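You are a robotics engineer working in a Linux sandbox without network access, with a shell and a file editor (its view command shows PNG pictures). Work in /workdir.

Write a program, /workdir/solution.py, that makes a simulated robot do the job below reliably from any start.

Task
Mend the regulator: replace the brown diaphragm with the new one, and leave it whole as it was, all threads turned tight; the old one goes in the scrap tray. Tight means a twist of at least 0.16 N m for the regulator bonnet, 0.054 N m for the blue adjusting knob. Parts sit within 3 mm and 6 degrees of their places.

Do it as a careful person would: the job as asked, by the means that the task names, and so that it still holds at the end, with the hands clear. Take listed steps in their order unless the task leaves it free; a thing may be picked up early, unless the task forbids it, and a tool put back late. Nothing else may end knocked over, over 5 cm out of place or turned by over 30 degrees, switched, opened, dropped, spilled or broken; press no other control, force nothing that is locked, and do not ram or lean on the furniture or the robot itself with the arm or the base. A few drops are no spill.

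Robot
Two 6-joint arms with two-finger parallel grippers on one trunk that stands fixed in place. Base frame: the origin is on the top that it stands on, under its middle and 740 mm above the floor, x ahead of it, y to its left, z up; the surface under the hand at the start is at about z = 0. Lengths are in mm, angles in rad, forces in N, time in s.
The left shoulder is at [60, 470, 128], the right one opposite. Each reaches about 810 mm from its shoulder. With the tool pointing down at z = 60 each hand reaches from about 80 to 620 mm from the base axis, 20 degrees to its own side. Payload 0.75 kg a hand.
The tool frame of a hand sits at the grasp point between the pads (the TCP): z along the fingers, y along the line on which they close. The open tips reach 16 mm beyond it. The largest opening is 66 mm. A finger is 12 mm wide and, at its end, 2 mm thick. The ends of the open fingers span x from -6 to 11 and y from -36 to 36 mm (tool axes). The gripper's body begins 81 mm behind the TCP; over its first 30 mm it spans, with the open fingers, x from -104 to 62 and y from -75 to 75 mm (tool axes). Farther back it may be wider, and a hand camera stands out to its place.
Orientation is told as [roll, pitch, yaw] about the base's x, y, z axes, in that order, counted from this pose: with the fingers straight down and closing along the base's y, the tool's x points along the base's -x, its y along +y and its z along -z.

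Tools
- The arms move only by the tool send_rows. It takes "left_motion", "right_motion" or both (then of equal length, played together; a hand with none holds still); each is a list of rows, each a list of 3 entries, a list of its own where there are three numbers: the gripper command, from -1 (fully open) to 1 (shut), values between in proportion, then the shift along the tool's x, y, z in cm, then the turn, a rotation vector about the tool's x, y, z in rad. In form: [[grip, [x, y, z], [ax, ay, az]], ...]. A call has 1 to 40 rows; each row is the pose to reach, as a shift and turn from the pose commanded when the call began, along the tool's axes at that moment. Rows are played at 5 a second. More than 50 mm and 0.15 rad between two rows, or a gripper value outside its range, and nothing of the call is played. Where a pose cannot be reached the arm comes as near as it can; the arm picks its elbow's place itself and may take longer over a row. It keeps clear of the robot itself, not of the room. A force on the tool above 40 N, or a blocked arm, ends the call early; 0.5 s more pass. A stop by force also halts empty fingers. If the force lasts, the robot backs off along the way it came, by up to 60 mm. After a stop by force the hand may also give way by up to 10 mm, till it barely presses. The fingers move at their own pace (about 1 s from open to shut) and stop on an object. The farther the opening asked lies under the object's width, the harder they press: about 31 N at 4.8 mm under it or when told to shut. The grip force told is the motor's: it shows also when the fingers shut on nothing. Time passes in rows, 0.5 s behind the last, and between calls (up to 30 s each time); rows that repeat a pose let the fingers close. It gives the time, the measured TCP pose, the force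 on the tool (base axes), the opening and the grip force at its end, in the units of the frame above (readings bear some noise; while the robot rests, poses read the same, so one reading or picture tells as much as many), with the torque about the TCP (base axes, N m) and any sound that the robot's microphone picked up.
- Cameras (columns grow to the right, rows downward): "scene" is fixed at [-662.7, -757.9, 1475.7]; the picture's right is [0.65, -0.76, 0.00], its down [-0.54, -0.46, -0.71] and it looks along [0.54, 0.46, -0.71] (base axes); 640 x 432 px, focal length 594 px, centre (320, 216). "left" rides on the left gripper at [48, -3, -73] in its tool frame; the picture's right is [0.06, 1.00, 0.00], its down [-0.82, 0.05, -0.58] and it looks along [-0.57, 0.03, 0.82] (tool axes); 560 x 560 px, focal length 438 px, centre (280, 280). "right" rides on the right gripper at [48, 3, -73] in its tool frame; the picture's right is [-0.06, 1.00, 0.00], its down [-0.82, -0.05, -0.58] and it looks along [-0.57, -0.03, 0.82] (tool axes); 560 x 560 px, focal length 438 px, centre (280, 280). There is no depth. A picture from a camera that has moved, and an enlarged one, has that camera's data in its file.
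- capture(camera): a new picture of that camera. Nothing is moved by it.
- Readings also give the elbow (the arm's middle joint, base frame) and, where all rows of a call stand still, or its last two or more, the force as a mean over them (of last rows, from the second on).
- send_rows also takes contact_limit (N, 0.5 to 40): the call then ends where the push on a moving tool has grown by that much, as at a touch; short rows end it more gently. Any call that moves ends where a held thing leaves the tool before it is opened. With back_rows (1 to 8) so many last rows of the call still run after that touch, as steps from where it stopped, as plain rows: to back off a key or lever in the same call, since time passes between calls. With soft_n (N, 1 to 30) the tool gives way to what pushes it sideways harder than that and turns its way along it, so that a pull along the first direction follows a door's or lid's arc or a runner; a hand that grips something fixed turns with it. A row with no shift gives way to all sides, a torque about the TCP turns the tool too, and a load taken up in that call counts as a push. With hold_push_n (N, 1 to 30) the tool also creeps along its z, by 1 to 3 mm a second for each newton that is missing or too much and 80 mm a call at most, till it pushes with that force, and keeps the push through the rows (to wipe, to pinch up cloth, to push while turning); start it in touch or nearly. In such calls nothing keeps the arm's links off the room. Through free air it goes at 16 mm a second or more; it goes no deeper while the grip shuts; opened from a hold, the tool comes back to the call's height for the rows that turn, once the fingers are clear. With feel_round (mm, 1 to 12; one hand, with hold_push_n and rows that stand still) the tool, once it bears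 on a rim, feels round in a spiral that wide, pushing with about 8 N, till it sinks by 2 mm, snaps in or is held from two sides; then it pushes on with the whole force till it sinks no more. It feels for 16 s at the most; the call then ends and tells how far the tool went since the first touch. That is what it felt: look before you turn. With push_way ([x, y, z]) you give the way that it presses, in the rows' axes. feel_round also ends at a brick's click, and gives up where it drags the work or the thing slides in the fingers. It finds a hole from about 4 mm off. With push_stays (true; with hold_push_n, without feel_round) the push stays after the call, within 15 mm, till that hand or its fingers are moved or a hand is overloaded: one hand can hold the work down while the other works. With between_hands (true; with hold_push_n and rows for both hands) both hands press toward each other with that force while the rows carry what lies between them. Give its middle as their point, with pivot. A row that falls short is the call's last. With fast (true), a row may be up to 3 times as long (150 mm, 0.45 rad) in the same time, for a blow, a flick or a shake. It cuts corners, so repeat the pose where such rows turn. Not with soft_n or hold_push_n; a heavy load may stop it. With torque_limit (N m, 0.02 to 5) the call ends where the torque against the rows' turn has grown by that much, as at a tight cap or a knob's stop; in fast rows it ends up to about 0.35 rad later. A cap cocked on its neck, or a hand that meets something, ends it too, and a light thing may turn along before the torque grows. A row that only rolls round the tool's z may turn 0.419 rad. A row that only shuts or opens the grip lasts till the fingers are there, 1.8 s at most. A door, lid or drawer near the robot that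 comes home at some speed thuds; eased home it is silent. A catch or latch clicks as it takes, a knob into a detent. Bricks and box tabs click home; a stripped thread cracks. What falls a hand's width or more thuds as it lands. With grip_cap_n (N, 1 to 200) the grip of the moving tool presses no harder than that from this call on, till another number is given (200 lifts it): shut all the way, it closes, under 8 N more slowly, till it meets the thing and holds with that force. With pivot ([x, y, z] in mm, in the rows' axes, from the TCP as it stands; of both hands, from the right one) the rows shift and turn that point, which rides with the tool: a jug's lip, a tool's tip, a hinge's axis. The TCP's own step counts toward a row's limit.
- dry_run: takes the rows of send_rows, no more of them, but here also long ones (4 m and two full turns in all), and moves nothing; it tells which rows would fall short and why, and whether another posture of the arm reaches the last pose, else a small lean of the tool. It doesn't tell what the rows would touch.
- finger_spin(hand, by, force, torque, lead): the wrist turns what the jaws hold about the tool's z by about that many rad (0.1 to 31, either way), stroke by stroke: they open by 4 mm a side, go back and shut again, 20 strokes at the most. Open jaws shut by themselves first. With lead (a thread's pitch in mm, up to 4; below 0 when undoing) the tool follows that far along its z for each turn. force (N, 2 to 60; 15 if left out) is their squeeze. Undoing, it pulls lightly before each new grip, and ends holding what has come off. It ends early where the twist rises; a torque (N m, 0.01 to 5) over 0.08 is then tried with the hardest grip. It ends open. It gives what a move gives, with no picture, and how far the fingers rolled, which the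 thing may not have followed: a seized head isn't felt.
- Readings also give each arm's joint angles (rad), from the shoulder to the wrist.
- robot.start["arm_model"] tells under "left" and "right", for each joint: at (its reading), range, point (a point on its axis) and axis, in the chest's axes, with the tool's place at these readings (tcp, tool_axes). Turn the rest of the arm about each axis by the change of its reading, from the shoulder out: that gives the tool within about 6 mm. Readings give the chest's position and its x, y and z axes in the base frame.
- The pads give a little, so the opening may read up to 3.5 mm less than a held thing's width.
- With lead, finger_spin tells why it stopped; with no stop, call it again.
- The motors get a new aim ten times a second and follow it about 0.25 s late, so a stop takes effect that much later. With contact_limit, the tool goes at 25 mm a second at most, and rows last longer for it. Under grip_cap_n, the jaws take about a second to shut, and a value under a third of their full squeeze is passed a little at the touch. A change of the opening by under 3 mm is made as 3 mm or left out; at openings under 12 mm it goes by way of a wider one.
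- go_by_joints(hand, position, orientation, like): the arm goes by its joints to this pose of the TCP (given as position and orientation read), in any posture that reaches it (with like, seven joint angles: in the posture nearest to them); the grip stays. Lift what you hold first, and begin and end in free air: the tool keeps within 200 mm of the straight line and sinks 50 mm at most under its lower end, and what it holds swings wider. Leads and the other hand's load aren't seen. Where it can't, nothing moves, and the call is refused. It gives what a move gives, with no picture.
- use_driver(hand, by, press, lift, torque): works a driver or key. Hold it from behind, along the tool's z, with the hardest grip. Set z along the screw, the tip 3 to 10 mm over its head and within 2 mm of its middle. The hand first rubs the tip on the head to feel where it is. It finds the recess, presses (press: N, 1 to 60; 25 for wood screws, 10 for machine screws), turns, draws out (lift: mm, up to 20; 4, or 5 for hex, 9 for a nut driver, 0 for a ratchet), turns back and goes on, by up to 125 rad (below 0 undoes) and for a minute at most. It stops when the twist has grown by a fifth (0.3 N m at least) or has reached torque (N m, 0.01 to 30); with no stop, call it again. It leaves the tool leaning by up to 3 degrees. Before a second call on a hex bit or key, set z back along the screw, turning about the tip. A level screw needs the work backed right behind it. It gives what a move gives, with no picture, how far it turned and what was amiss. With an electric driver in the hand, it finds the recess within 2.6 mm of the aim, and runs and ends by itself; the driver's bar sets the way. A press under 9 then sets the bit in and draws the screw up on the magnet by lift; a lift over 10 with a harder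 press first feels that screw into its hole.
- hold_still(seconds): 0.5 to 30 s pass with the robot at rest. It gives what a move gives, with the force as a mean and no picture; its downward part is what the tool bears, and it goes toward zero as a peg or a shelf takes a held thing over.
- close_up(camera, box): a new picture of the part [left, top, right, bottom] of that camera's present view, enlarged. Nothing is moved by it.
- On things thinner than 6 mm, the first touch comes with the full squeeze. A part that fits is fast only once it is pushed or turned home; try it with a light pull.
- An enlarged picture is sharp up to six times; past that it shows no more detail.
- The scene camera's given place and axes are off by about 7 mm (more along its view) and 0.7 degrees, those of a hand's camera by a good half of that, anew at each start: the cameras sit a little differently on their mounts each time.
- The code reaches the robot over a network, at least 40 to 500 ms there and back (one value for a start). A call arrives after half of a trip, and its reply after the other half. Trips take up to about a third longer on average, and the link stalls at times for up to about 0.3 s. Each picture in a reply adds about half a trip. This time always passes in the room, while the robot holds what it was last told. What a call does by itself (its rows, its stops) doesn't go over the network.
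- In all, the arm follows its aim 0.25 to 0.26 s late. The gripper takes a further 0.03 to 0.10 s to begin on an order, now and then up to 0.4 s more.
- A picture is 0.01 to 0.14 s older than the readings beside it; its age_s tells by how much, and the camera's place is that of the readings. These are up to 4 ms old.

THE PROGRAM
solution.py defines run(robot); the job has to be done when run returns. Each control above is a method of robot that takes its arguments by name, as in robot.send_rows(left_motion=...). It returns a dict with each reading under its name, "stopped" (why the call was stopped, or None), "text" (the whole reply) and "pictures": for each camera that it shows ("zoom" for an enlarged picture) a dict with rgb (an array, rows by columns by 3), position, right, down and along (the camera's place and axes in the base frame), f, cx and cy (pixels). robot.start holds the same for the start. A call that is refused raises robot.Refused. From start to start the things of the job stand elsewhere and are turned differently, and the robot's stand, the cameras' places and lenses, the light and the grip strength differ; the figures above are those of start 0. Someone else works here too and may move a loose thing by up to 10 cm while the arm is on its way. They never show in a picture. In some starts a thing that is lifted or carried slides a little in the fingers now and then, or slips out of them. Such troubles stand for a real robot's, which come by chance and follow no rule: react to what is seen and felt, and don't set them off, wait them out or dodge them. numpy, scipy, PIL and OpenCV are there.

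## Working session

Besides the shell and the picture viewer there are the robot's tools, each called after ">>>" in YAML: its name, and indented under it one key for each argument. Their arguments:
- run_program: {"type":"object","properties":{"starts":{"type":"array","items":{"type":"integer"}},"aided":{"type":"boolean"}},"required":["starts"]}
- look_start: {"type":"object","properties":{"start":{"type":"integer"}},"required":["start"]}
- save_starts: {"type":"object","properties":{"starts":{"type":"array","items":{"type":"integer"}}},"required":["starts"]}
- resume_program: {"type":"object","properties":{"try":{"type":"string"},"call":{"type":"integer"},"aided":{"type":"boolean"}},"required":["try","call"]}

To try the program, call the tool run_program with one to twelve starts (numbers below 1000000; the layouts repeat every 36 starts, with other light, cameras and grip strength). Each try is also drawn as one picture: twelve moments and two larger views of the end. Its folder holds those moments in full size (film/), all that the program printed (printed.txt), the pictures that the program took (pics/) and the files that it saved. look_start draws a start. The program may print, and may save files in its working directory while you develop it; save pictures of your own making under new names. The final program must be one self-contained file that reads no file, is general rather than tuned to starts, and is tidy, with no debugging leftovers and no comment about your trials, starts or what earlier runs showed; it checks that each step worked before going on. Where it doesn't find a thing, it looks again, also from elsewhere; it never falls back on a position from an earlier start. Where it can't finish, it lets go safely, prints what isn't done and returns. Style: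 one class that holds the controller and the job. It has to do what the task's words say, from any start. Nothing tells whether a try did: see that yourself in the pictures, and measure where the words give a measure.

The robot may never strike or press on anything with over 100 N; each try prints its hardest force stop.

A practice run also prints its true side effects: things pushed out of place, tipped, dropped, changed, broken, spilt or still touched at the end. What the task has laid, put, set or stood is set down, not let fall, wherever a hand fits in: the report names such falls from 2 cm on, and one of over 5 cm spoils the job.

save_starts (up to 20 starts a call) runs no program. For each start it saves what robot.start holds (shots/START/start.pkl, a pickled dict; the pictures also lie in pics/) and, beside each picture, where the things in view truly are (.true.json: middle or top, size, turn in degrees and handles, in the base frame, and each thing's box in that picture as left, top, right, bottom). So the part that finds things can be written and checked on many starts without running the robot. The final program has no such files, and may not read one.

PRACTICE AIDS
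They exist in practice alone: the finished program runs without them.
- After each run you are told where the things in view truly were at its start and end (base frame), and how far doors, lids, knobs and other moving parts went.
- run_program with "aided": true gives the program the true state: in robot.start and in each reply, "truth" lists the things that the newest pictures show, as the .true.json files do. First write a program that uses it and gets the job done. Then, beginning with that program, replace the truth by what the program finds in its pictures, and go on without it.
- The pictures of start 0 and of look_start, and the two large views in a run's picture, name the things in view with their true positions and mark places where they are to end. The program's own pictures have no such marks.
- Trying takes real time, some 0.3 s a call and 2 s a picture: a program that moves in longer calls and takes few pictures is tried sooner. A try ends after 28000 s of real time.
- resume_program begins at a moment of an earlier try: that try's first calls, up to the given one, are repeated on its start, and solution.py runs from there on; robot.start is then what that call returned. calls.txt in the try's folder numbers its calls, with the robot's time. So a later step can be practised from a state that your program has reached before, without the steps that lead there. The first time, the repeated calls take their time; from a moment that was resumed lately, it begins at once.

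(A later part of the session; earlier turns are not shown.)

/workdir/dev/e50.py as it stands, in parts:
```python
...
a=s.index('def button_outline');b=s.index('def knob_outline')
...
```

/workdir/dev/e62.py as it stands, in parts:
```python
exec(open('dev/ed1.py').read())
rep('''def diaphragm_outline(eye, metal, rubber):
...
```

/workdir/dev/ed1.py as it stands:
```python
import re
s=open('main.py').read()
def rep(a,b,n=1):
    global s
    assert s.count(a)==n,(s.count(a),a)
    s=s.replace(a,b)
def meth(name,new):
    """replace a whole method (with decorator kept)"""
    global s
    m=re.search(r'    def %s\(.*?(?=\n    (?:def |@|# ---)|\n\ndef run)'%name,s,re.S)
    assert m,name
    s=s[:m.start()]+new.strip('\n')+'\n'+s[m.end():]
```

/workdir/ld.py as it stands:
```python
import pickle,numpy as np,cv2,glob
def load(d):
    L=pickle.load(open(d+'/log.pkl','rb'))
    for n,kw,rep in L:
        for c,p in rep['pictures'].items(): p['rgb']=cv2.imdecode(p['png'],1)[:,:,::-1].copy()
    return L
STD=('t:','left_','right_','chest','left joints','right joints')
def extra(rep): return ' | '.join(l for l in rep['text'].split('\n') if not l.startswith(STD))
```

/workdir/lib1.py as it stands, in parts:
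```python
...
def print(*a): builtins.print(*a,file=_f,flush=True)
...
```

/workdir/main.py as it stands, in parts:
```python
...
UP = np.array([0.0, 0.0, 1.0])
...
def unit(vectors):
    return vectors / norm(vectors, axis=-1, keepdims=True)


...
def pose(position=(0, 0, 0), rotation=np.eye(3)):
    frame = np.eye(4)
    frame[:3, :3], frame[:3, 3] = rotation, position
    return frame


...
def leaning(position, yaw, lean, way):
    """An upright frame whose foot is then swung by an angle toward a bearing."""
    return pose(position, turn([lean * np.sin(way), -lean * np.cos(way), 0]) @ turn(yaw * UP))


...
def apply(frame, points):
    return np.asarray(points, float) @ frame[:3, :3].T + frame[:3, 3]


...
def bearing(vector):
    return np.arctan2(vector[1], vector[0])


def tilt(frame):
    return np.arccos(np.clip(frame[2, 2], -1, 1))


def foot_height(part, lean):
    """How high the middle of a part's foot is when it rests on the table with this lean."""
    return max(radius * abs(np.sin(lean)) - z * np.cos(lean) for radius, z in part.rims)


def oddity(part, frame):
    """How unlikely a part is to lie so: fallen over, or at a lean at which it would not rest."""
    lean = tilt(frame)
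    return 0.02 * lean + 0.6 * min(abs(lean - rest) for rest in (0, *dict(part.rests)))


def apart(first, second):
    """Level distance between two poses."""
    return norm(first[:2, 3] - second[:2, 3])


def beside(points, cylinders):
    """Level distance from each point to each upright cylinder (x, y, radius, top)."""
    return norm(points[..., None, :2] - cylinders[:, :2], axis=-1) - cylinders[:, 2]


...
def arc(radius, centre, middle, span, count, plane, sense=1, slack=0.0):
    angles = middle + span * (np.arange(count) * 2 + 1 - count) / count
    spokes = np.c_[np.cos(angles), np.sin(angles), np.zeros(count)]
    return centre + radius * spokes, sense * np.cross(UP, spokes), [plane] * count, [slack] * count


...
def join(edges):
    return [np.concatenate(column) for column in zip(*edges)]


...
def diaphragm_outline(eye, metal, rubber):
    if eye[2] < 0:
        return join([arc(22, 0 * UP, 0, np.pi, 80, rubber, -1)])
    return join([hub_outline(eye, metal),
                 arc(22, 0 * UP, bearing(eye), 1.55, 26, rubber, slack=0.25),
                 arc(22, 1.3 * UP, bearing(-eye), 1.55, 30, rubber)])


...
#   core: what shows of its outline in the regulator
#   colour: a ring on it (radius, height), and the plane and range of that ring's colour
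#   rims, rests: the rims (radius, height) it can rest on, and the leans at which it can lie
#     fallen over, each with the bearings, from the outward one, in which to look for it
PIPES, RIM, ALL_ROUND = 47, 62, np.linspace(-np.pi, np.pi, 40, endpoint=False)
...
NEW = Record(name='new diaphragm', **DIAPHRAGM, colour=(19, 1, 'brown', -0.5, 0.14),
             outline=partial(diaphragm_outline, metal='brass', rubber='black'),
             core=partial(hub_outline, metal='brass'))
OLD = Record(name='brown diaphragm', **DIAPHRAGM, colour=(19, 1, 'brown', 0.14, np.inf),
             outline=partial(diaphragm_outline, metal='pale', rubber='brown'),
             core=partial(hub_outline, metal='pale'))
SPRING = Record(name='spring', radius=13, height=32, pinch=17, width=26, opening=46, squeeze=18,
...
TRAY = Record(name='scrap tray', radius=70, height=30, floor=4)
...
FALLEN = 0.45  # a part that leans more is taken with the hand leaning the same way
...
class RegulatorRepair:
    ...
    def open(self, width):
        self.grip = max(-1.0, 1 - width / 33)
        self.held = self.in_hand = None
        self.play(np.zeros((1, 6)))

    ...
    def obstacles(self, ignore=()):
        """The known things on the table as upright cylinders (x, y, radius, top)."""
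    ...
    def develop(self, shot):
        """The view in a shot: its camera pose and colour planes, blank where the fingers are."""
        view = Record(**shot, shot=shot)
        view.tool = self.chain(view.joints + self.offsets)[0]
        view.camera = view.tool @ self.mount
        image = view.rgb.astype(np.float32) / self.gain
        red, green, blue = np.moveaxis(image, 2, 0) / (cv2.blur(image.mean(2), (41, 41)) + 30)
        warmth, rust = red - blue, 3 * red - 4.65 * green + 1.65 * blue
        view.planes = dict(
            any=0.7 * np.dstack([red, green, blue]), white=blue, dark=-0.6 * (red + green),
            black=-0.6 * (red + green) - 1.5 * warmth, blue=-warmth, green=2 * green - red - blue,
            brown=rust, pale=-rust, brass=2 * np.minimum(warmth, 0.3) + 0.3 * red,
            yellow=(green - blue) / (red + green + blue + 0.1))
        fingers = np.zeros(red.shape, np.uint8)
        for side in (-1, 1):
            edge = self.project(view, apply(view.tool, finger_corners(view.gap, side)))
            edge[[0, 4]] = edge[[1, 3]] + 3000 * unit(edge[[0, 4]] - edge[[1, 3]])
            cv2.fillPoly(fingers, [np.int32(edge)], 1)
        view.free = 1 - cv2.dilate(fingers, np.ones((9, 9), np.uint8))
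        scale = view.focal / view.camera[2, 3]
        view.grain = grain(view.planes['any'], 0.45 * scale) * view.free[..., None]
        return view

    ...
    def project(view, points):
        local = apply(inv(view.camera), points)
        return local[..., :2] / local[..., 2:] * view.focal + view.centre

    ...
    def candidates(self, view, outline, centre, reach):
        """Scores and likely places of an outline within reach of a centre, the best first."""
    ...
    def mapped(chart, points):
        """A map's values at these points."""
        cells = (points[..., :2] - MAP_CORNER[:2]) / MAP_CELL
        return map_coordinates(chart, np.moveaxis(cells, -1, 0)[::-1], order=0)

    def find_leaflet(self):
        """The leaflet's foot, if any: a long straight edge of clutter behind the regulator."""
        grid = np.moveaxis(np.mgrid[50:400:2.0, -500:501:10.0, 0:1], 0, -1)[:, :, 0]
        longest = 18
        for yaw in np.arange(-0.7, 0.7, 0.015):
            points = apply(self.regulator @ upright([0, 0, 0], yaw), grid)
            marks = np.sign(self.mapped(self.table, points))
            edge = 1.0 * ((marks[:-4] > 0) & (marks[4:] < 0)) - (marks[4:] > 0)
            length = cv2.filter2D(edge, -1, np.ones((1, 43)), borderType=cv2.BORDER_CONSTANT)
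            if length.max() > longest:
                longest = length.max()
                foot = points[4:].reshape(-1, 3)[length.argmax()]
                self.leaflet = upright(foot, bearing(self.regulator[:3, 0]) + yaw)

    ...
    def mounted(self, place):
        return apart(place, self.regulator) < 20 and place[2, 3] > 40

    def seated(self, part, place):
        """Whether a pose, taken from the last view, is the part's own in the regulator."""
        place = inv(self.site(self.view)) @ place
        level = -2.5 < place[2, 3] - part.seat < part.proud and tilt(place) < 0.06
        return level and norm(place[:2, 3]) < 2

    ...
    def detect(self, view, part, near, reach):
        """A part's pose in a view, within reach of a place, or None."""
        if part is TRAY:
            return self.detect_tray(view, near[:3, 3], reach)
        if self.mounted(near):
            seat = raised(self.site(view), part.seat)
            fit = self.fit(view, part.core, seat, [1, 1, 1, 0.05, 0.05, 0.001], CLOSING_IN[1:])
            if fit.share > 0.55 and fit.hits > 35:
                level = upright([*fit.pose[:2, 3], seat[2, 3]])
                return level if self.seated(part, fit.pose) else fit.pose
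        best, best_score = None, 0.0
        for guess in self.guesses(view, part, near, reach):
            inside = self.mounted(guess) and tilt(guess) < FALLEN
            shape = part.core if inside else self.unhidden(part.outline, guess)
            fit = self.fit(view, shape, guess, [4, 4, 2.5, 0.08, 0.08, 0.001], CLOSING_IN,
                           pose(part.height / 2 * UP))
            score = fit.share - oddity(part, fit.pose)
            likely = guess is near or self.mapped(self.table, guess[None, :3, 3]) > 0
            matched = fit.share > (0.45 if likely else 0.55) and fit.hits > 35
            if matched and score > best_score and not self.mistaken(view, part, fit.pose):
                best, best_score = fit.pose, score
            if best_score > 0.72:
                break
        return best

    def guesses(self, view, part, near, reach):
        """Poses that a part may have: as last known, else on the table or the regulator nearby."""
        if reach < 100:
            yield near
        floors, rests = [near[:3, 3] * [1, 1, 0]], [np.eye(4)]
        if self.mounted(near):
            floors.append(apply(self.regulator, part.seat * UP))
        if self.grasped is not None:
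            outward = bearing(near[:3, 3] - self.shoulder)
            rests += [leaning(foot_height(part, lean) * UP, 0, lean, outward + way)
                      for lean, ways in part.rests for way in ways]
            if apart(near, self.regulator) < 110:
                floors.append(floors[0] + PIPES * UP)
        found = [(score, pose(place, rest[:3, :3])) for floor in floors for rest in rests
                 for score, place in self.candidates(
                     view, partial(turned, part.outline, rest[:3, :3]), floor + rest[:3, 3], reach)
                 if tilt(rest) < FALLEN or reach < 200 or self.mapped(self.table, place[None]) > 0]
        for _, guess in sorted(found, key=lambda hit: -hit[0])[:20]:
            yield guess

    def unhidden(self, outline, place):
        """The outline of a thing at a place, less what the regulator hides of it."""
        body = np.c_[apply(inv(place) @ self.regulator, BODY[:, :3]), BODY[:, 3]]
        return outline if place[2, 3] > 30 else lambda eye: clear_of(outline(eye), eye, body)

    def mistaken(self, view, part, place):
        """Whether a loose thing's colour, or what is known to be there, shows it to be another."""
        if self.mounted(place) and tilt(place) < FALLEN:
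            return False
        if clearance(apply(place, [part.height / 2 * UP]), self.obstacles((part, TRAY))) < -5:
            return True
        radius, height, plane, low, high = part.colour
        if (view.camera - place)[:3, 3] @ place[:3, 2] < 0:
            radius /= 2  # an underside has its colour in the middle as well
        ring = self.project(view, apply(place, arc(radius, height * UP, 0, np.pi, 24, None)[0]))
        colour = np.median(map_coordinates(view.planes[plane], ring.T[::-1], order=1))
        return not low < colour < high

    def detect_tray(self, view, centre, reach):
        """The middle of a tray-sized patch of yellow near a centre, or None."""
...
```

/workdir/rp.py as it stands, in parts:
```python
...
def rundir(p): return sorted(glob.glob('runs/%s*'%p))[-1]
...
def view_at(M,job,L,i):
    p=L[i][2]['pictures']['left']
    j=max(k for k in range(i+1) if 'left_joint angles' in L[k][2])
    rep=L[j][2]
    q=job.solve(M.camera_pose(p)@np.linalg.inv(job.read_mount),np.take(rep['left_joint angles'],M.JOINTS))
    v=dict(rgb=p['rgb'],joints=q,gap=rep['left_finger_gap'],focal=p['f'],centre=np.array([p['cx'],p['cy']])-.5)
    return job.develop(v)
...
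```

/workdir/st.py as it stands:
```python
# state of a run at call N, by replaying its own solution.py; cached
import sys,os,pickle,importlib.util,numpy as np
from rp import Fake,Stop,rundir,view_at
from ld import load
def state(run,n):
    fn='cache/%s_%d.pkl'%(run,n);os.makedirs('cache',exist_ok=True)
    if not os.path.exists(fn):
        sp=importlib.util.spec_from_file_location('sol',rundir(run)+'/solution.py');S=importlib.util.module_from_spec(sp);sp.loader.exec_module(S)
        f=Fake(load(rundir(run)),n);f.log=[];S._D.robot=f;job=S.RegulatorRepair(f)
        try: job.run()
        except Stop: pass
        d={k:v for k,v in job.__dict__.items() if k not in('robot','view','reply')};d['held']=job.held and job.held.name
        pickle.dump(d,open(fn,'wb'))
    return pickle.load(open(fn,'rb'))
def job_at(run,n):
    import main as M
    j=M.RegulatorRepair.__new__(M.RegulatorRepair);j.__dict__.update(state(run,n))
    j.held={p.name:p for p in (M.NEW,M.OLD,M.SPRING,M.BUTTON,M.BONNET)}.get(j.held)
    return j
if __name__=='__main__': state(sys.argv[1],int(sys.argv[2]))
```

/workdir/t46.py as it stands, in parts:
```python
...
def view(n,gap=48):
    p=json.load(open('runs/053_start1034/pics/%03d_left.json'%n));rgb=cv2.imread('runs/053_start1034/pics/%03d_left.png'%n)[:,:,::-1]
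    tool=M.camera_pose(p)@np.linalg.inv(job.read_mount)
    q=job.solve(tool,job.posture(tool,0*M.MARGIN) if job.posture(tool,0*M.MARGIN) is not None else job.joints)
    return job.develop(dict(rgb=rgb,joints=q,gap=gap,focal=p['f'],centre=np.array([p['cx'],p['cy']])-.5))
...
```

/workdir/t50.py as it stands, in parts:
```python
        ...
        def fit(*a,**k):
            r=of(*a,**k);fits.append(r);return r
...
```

```bash
cd /workdir; cat > dev/e63.py <<'EOF'
exec(open('dev/ed1.py').read())
rep("""#   colour: a ring on it (radius, height), and the plane and range of that ring's colour
""","""#   colour, under: a ring on it (radius, height), and the plane and range of that ring's colour,
#     seen from above and, where that differs, from below
""")
rep("""             outline=partial(diaphragm_outline, metal='brass', rubber='black'),
             core=partial(hub_outline, metal='brass'))""","""             outline=partial(diaphragm_outline, metal='brass', rubber='black'),
             core=partial(hub_outline, metal='brass'), under=(11, 0, 'black', -0.72, np.inf))""")
rep("""             core=partial(hub_outline, metal='pale'))""","""             core=partial(hub_outline, metal='pale'), under=(11, 0, 'brown', 0.14, np.inf))""")
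rep('''    def seated(self, part, place):''','''    def perched(self, place):
        """Whether a place is somewhere up on the regulator."""
        return apart(place, self.regulator) < 90 and place[2, 3] > 30

    def seated(self, part, place):''')
rep("""            if best_score > 0.72:
                break
        return best
""","""                if fit.share - 3 * oddity(part, best) > 0.7:
                    break
        return best
""")
meth('guesses','''
    def guesses(self, view, part, near, reach):
        """Poses that a part may have: as last known, else on the table or the regulator nearby."""
        if reach < 100:
            yield near
        floors, rests = [(near[:3, 3] * [1, 1, 0], reach)], [np.eye(4)]
        if self.mounted(near):
            floors.append((apply(self.regulator, part.seat * UP), 40))
        if self.grasped is not None:
            outward = bearing(near[:3, 3] - self.shoulder)
            rests += [leaning(foot_height(part, lean) * UP, 0, lean, outward + way)
                      for lean, ways in part.rests for way in ways]
            if apart(near, self.regulator) < reach + 50:
                floors += [(apply(self.regulator, [20, y, PIPES]), 45) for y in (-40, 40)]
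        found = [(score, pose(place, rest[:3, :3])) for floor, span in floors for rest in rests
                 for score, place in self.candidates(
                     view, partial(turned, part.outline, rest[:3, :3]), floor + rest[:3, 3], span)
                 if tilt(rest) < FALLEN or span < 200 or self.mapped(self.table, place[None]) > 0]
        for _, guess in sorted(found, key=lambda hit: -hit[0])[:20]:
            yield guess
''')
rep("return outline if place[2, 3] > 30 else lambda","return outline if self.perched(place) else lambda")
meth('mistaken','''
    def mistaken(self, view, part, place):
        """Whether a loose thing's colour, or what is known to be there, shows it to be another."""
        if self.mounted(place) and tilt(place) < FALLEN:
            return False
        room = beside(apply(place, part.height / 2 * UP), self.obstacles((part, TRAY))).min()
        if room < -5 and not self.perched(place):
            return True
        below = apply(inv(place), view.camera[:3, 3])[2] < 0
        radius, height, plane, low, high = getattr(part, 'under' if below else 'colour', part.colour)
        ring = self.project(view, apply(place, arc(radius, height * UP, 0, np.pi, 24, None)[0]))
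        colour = np.median(map_coordinates(view.planes[plane], ring.T[::-1], order=1))
        return not low < colour < high
''')
rep("""        below = apply(inv(place), view.camera[:3, 3])[2] < 0
        radius, height, plane, low, high = getattr(part, 'under' if below else 'colour', part.colour)
""","""        side = 'colour' if apply(inv(place), view.camera[:3, 3])[2] > 0 else 'under'
        radius, height, plane, low, high = getattr(part, side, part.colour)
""")
open('main.py','w').write(s)
EOF
python3 dev/e63.py; awk 'length>100' main.py; export OMP_NUM_THREADS=1; python3 t50.py 207,209,210,211,201 5 > /tmp/a.txt & python3 t50.py 208,200,203 3 > /tmp/b.txt; wait; cat /tmp/a.txt /tmp/b.txt | sed 's/array//; s/\.0//g; s/true //'; python3 - <<'EOF'
from st import *
import main as M
from main import *
for n,c,i,p in((207,149,161,[310,-114,15]),(207,149,164,[310,-114,15]),(209,394,414,[333,146,15])):
    run='057_start%d'%n;j=job_at(run,c);v=view_at(M,j,load(rundir(run)),i);x,y=j.project(v,np.array(p,float)).astype(int);print(v.planes['black'][y,x],v.planes['black'][y,x+70],v.rgb[y,x],v.rgb[y,x+70])
EOF
```

```text
207 156 40 [299, -121, 11] 134 - d266 -> None n 1 0s
207 161 130 [299, -121, 11] 134 vis d245 -> (([462., -82.,  13.]), 136, '0.90') n 20 3s
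207 164 130 [299, -121, 11] 134 vis d389 -> (([ 310., -114.,    8.]), 135, '10') n 1 2s
207 167 220 [299, -121, 11] 134 vis d403 -> None n 20 5s
207 170 220 [299, -121, 11] 134 - d460 -> None n 20 5s
209 401 40 [342, 151, 11] 134 - d232 -> None n 21 1s
209 405 130 [342, 151, 11] 134 - d280 -> None n 20 4s
209 408 130 [342, 151, 11] 134 - d424 -> (([464., 169.,  12.]), 132, '0.86') n 20 2s
209 411 220 [342, 151, 11] 134 - d434 -> (([262., 255.,  59.]), 132, '0.50') n 20 5s
209 414 220 [342, 151, 11] 134 vis d378 -> (([333., 146.,   9.]), 136, '10') n 1 5s
210 534 40 [217, -36, 9] 180 vis d202 -> (([219., -33.,   7.]), 179, '10') n 2 0s
210 539 130 [217, -36, 9] 180 vis d229 -> (([220., -34.,   8.]), 179, '10') n 1 3s
210 542 130 [217, -36, 9] 180 vis d379 -> (([220., -33.,   9.]), 178, '10') n 3 2s
210 545 220 [217, -36, 9] 180 vis d369 -> (([217., -41.,   7.]), 138, '10') n 5 4s
210 548 220 [217, -36, 9] 180 vis d401 -> (([221., -39.,  11.]), 132, '10') n 1 5s
211 311 40 [295, 142, 9] 180 vis d203 -> (([294., 143.,   8.]), 180, '10') n 5 0s
211 315 130 [295, 142, 9] 180 vis d247 -> (([294., 143.,   8.]), 179, '10') n 4 4s
211 318 130 [295, 142, 9] 180 vis d399 -> (([296., 137.,   9.]), 131, '0.96') n 1 2s
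211 321 220 [295, 142, 9] 180 vis d366 -> (([293., 143.,   8.]), 179, '10') n 1 5s
211 324 220 [295, 142, 9] 180 vis d415 -> (([294., 143.,   8.]), 179, '0.97') n 3 5s
201 301 40 [328, 177, 49] 147 vis d160 -> (([320., 174.,  49.]), 171, '0.90') n 21 2s
201 306 130 [328, 177, 49] 147 vis d204 -> (([319., 171.,  51.]), 141, '0.80') n 20 4s
201 309 130 [328, 177, 49] 147 vis d359 -> (([316., 172.,  56.]), 141, '0.72') n 20 2s
201 312 220 [328, 177, 49] 147 vis d326 -> (([317., 175.,  50.]), 172, '0.85') n 20 5s
201 315 220 [328, 177, 49] 147 - d378 -> None n 20 5s
208 246 40 [249, 91, 78] 0 vis d149 -> (([257.,  85.,  67.]), 9, '0.75') n 21 1s
208 249 130 [249, 91, 78] 0 vis d163 -> (([257.,  84.,  72.]), 9, '0.96') n 20 3s
208 252 130 [249, 91, 78] 0 vis d327 -> (([258.,  81.,  65.]), 7, '10') n 2 1s
200 282 40 [192, 319, 12] 120 vis d184 -> (([187., 312.,  10.]), 120, '0.52') n 21 1s
200 288 130 [192, 319, 12] 120 vis d388 -> None n 20 5s
200 293 220 [192, 319, 12] 120 vis d384 -> None n 20 17s
203 214 40 [283, 318, 12] 120 vis d276 -> None n 1 1s
203 218 130 [283, 318, 12] 120 - d422 -> None n 20 7s
203 223 220 [283, 318, 12] 120 vis d398 -> None n 20 17s
-0.7786706 -1.1522641 [50 50 46] [175 164 157]
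-0.58701843 -1.1407163 [49 47 45] [170 162 154]
-0.64278424 -1.0452521 [44 38 34] [118 108  99]
```

```bash
cd /workdir; python3 - <<'EOF'
from st import *
import main as M
from main import *
ims=[]
for n,c,i,p in((207,149,161,[462,-82,13]),(209,394,408,[464,169,12]),(209,394,411,[262,255,59]),(203,207,223,[283,322,12])):
    run='057_start%d'%n;j=job_at(run,c);v=view_at(M,j,load(rundir(run)),i);x,y=j.project(v,np.array(p,float)).astype(int)
    im=v.rgb[:,:,::-1].copy();cv2.circle(im,(x,y),45,(0,0,255),1);ims.append(cv2.resize(im,(400,400)));print(j.leaflet is not None and j.leaflet[:2,3],x,y)
cv2.imwrite('v/a.jpg',np.hstack(ims))
EOF
```

```text
[465.17410608  53.98859721] 520 204
[497.87849712 286.97982037] 288 311
[497.87849712 286.97982037] 256 166
[469.79600781 283.20244214] 356 155
```

View /workdir/v/a.jpg

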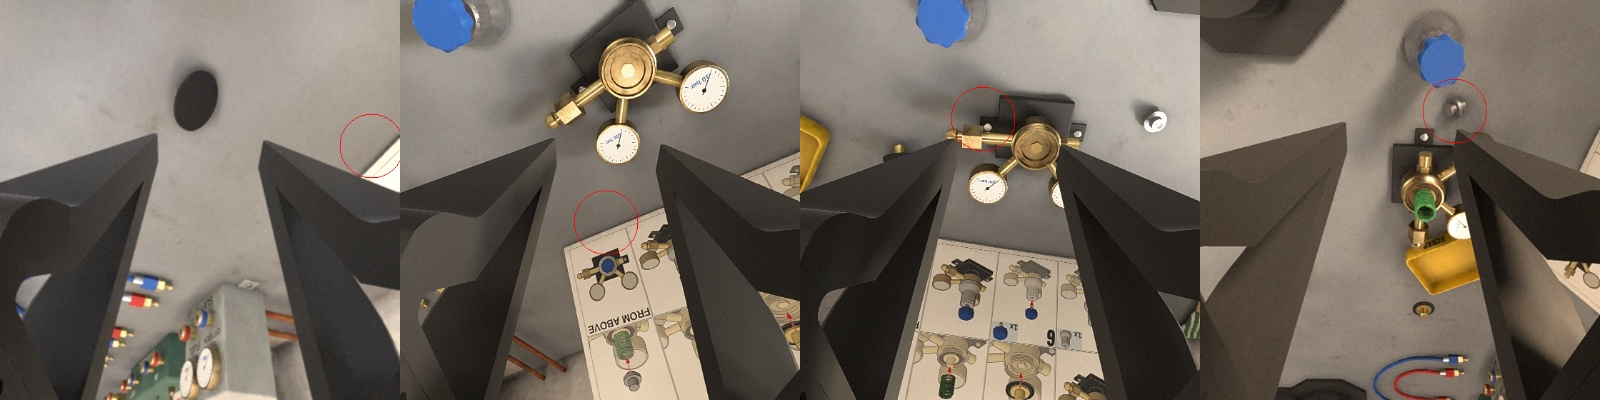

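```bash
cd /workdir; cat > dev/e64.py <<'EOF'
exec(open('dev/ed1.py').read())
rep("under=(11, 0, 'black', -0.72, np.inf))","under=(11, 0, 'light', 0, 0.55))")
rep("""            yellow=(green - blue) / (red + green + blue + 0.1))
""","""            yellow=(green - blue) / (red + green + blue + 0.1),
            light=image[..., 1] / np.percentile(image[::8, ::8, 1], 80))
""")
meth('guesses','''
    def guesses(self, view, part, near, reach):
        """Poses that a part may have: as last known, else on the table or the regulator nearby."""
        if reach < 100:
            yield near
        floors, rests = [(near[:3, 3] * [1, 1, 0], reach)], [np.eye(4)]
        if self.mounted(near):
            floors.insert(0, (apply(self.regulator, part.seat * UP), 40))
        if self.grasped is not None:
            outward = bearing(near[:3, 3] - self.shoulder)
            rests += [leaning(foot_height(part, lean) * UP, 0, lean, outward + way)
                      for lean, ways in part.rests for way in ways]
            if apart(near, self.regulator) < reach + 50:
                floors += [(apply(self.regulator, [20, y, PIPES]), 45) for y in (-40, 40)]
        for floor, span in floors:
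            found = []
            for rest in rests:
                outline = partial(turned, part.outline, rest[:3, :3])
                for score, place in self.candidates(view, outline, floor + rest[:3, 3], span):
                    guess = pose(place, rest[:3, :3])
                    if self.bare(guess) or tilt(guess) < FALLEN or span < 200:
                        found.append((score + 0.2 * self.bare(guess), guess))
            yield from (guess for _, guess in sorted(found, key=lambda hit: -hit[0])[:16])
''')
rep("""            likely = guess is near or self.mapped(self.table, guess[None, :3, 3]) > 0
            matched = fit.share > (0.45 if likely else 0.55) and fit.hits > 35
""","""            likely = guess is near or self.bare(guess)
            matched = fit.share > (0.45 if likely else 0.55) and fit.hits > 35
""")
rep('''    def find_leaflet(self):''','''    def bare(self, place):
        """Whether a place lies on table that was bare when it was mapped."""
        return place[2, 3] < 30 and self.mapped(self.table, place[None, :3, 3])[0] > 0

    def find_leaflet(self):''')
open('main.py','w').write(s)
EOF
python3 dev/e64.py; awk 'length>100' main.py; export OMP_NUM_THREADS=1; python3 t50.py 207,209,201 5 > /tmp/a.txt & python3 t50.py 208,200,203 3 > /tmp/b.txt; wait; cat /tmp/a.txt /tmp/b.txt | sed 's/array//; s/\.0,/,/g; s/true //'
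```

```text
207 156 40 [299, -121, 11.0] 134 - d266 -> None n 1 0s
207 161 130 [299, -121, 11.0] 134 vis d245 -> (([ 310., -114.,    9.]), 135, '0.99') n 1 3s
207 164 130 [299, -121, 11.0] 134 vis d389 -> (([ 310., -114.,    8.]), 135, '1.00') n 1 2s
207 167 220 [299, -121, 11.0] 134 vis d403 -> None n 16 5s
207 170 220 [299, -121, 11.0] 134 - d460 -> None n 48 5s
209 401 40 [342, 151, 11.0] 134 - d232 -> None n 33 2s
209 405 130 [342, 151, 11.0] 134 - d280 -> None n 48 4s
209 408 130 [342, 151, 11.0] 134 - d424 -> (([464., 169.,  12.]), 132, '0.86') n 48 2s
209 411 220 [342, 151, 11.0] 134 - d434 -> (([285.,  52.,  10.]), 131, '0.72') n 48 5s
209 414 220 [342, 151, 11.0] 134 vis d378 -> (([333., 146.,   9.]), 136, '1.00') n 1 4s
201 301 40 [328, 177, 49.0] 147 vis d160 -> (([320., 174.,  49.]), 171, '0.90') n 49 2s
201 306 130 [328, 177, 49.0] 147 vis d204 -> (([319., 171.,  51.]), 141, '0.80') n 48 4s
201 309 130 [328, 177, 49.0] 147 vis d359 -> (([316., 172.,  56.]), 141, '0.72') n 45 2s
201 312 220 [328, 177, 49.0] 147 vis d326 -> (([317., 175.,  50.]), 172, '0.85') n 44 5s
201 315 220 [328, 177, 49.0] 147 - d378 -> None n 48 5s
208 246 40 [249, 91, 78.0] 0 vis d149 -> (([257.,  85.,  67.]), 9, '0.75') n 49 1s
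208 249 130 [249, 91, 78.0] 0 vis d163 -> (([257.,  84.,  72.]), 9, '0.96') n 48 3s
208 252 130 [249, 91, 78.0] 0 vis d327 -> (([258.,  81.,  65.]), 7, '1.00') n 33 2s
200 282 40 [192, 319, 12.0] 120 vis d184 -> (([187., 312.,  10.]), 120, '0.52') n 17 1s
200 288 130 [192, 319, 12.0] 120 vis d388 -> None n 16 6s
200 293 220 [192, 319, 12.0] 120 vis d384 -> None n 48 17s
203 214 40 [283, 318, 12.0] 120 vis d276 -> None n 1 1s
203 218 130 [283, 318, 12.0] 120 - d422 -> (([256., 225.,  58.]), 2, '0.60') n 48 7s
203 223 220 [283, 318, 12.0] 120 vis d398 -> (([283., 326.,  10.]), 119, '0.70') n 48 16s
```

```bash
cd /workdir; cat > dev/e65.py <<'EOF'
exec(open('dev/ed1.py').read())
rep("light=image[..., 1] / np.percentile(image[::8, ::8, 1], 80))","light=image[..., 1] / np.median(image[:150, :, 1]))")
rep("    if eye[2] < 0:\n        return join([arc(22","    if unit(eye)[2] < -0.25:\n        return join([arc(22")
rep("""        if self.mounted(place) and tilt(place) < FALLEN:
            return False
        room""","""        if self.mounted(place) and tilt(place) < FALLEN:
            return place[2, 3] < part.seat - 15
        room""")
open('main.py','w').write(s)
EOF
python3 dev/e65.py; awk 'length>100' main.py; export OMP_NUM_THREADS=1; python3 t50.py 207,209 5 > /tmp/a.txt & python3 t50.py 208,203,201 2 > /tmp/b.txt; wait; cat /tmp/a.txt /tmp/b.txt | sed 's/array//; s/\.0,/,/g; s/true //'
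```

```text
207 156 40 [299, -121, 11.0] 134 - d266 -> None n 1 0s
207 161 130 [299, -121, 11.0] 134 vis d245 -> (([ 310., -114.,    9.]), 135, '0.99') n 1 3s
207 164 130 [299, -121, 11.0] 134 vis d389 -> (([ 310., -114.,    8.]), 135, '1.00') n 1 2s
207 167 220 [299, -121, 11.0] 134 vis d403 -> None n 16 5s
207 170 220 [299, -121, 11.0] 134 - d460 -> None n 48 6s
209 401 40 [342, 151, 11.0] 134 - d232 -> None n 33 2s
209 405 130 [342, 151, 11.0] 134 - d280 -> None n 48 4s
209 408 130 [342, 151, 11.0] 134 - d424 -> None n 48 3s
209 411 220 [342, 151, 11.0] 134 - d434 -> None n 48 5s
209 414 220 [342, 151, 11.0] 134 vis d378 -> (([333., 146.,   9.]), 136, '1.00') n 1 5s
208 246 40 [249, 91, 78.0] 0 vis d149 -> (([257.,  85.,  67.]), 9, '0.75') n 49 1s
208 249 130 [249, 91, 78.0] 0 vis d163 -> (([257.,  84.,  72.]), 9, '0.96') n 48 3s
203 214 40 [283, 318, 12.0] 120 vis d276 -> None n 1 1s
203 218 130 [283, 318, 12.0] 120 - d422 -> None n 48 7s
201 301 40 [328, 177, 49.0] 147 vis d160 -> (([320., 174.,  49.]), 171, '0.90') n 49 2s
201 306 130 [328, 177, 49.0] 147 vis d204 -> (([319., 171.,  51.]), 141, '0.80') n 48 4s
```

```bash
cd /workdir; cat main.py hook.py exp3.py > solution.py; python3 -c "import solution"; cat > dr.sh <<'EOF'
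# drop campaign summary: dr.sh BATCH
for d in runs/$1_start*; do echo -n "${d##*start}: "; awk '/INJECT/{printf "[%s %s%s ", $1,$3,($4=="button"?"B":""); want=1; p=0; next} want&&/> (pick|relocate|search)/{printf "%s ", last; want=0; on=1} /TRUE (green|spring|new|brown)/{last=$0; sub(/.*\] tilt/,"t",last); sub(/ \[.*/,"",last); z=$0; sub(/\] tilt.*/,"",z); sub(/.*, /,"",z); last=last " z" z} on&&/> pick/{p++} on&&/< bring/{printf "ok picks %d] ", p; on=0} END{if(on) printf "FAIL picks %d]", p}' $d/dbg.txt; echo -n " "; head -1 $d/printed.txt | cut -c1-60; done
EOF
sh dr.sh 057
```

```text
200: [123 new t 0 z9.0 ok picks 2] [274 springB t 120 z12.0 FAIL picks 2] Stopped: the place for the spring button is out of reach. No
201: [292 brown t 147 z49.0 FAIL picks 1] Stopped: the brown diaphragm was not found. Not done: scrap 
202: [232 spring t 90 z13.0 FAIL picks 12] Stopped: the spring could not be put in its place. Not done:
203: [206 springB t 120 z12.0 FAIL picks 12] Stopped: the spring button could not be put in its place. No
204: [271 brown t 11 z70.0 ok picks 2] [329 new t 0 z9.0 ok picks 2] [409 spring t 90 z13.0 FAIL picks 12] Stopped: the spring could not be put in its place. Not done:
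205: [249 spring t 90 z13.0 FAIL picks 2] Stopped: the place for the spring is out of reach. Not done:
206: [224 springB t 120 z12.0 FAIL picks 11] Stopped: the spring button could not be put in its place. No
207: [147 new t 134 z11.0 FAIL picks 1] Stopped: the new diaphragm was not found. Not done: find the
208: [237 spring t 0 z78.0 FAIL picks 1] Stopped: the spring was not found. Not done: take out the sp
209: [255 spring t 90 z13.0 ok picks 2] [338 brown t 0 z9.0 ok picks 2] [392 new t 134 z11.0 FAIL picks 1] Stopped: the new diaphragm was not found. Not done: fit the 
210: [215 springB t 180 z10.0 ok picks 7] [427 spring t 90 z13.0 ok picks 2] [523 brown t 180 z9.0 FAIL picks 1] Stopped: the brown diaphragm was not found. Not done: scrap 
211: [246 spring t 0 z16.0 ok picks 2] [302 brown t 180 z9.0 FAIL picks 1] Stopped: the brown diaphragm was not found. Not done: scrap 
```

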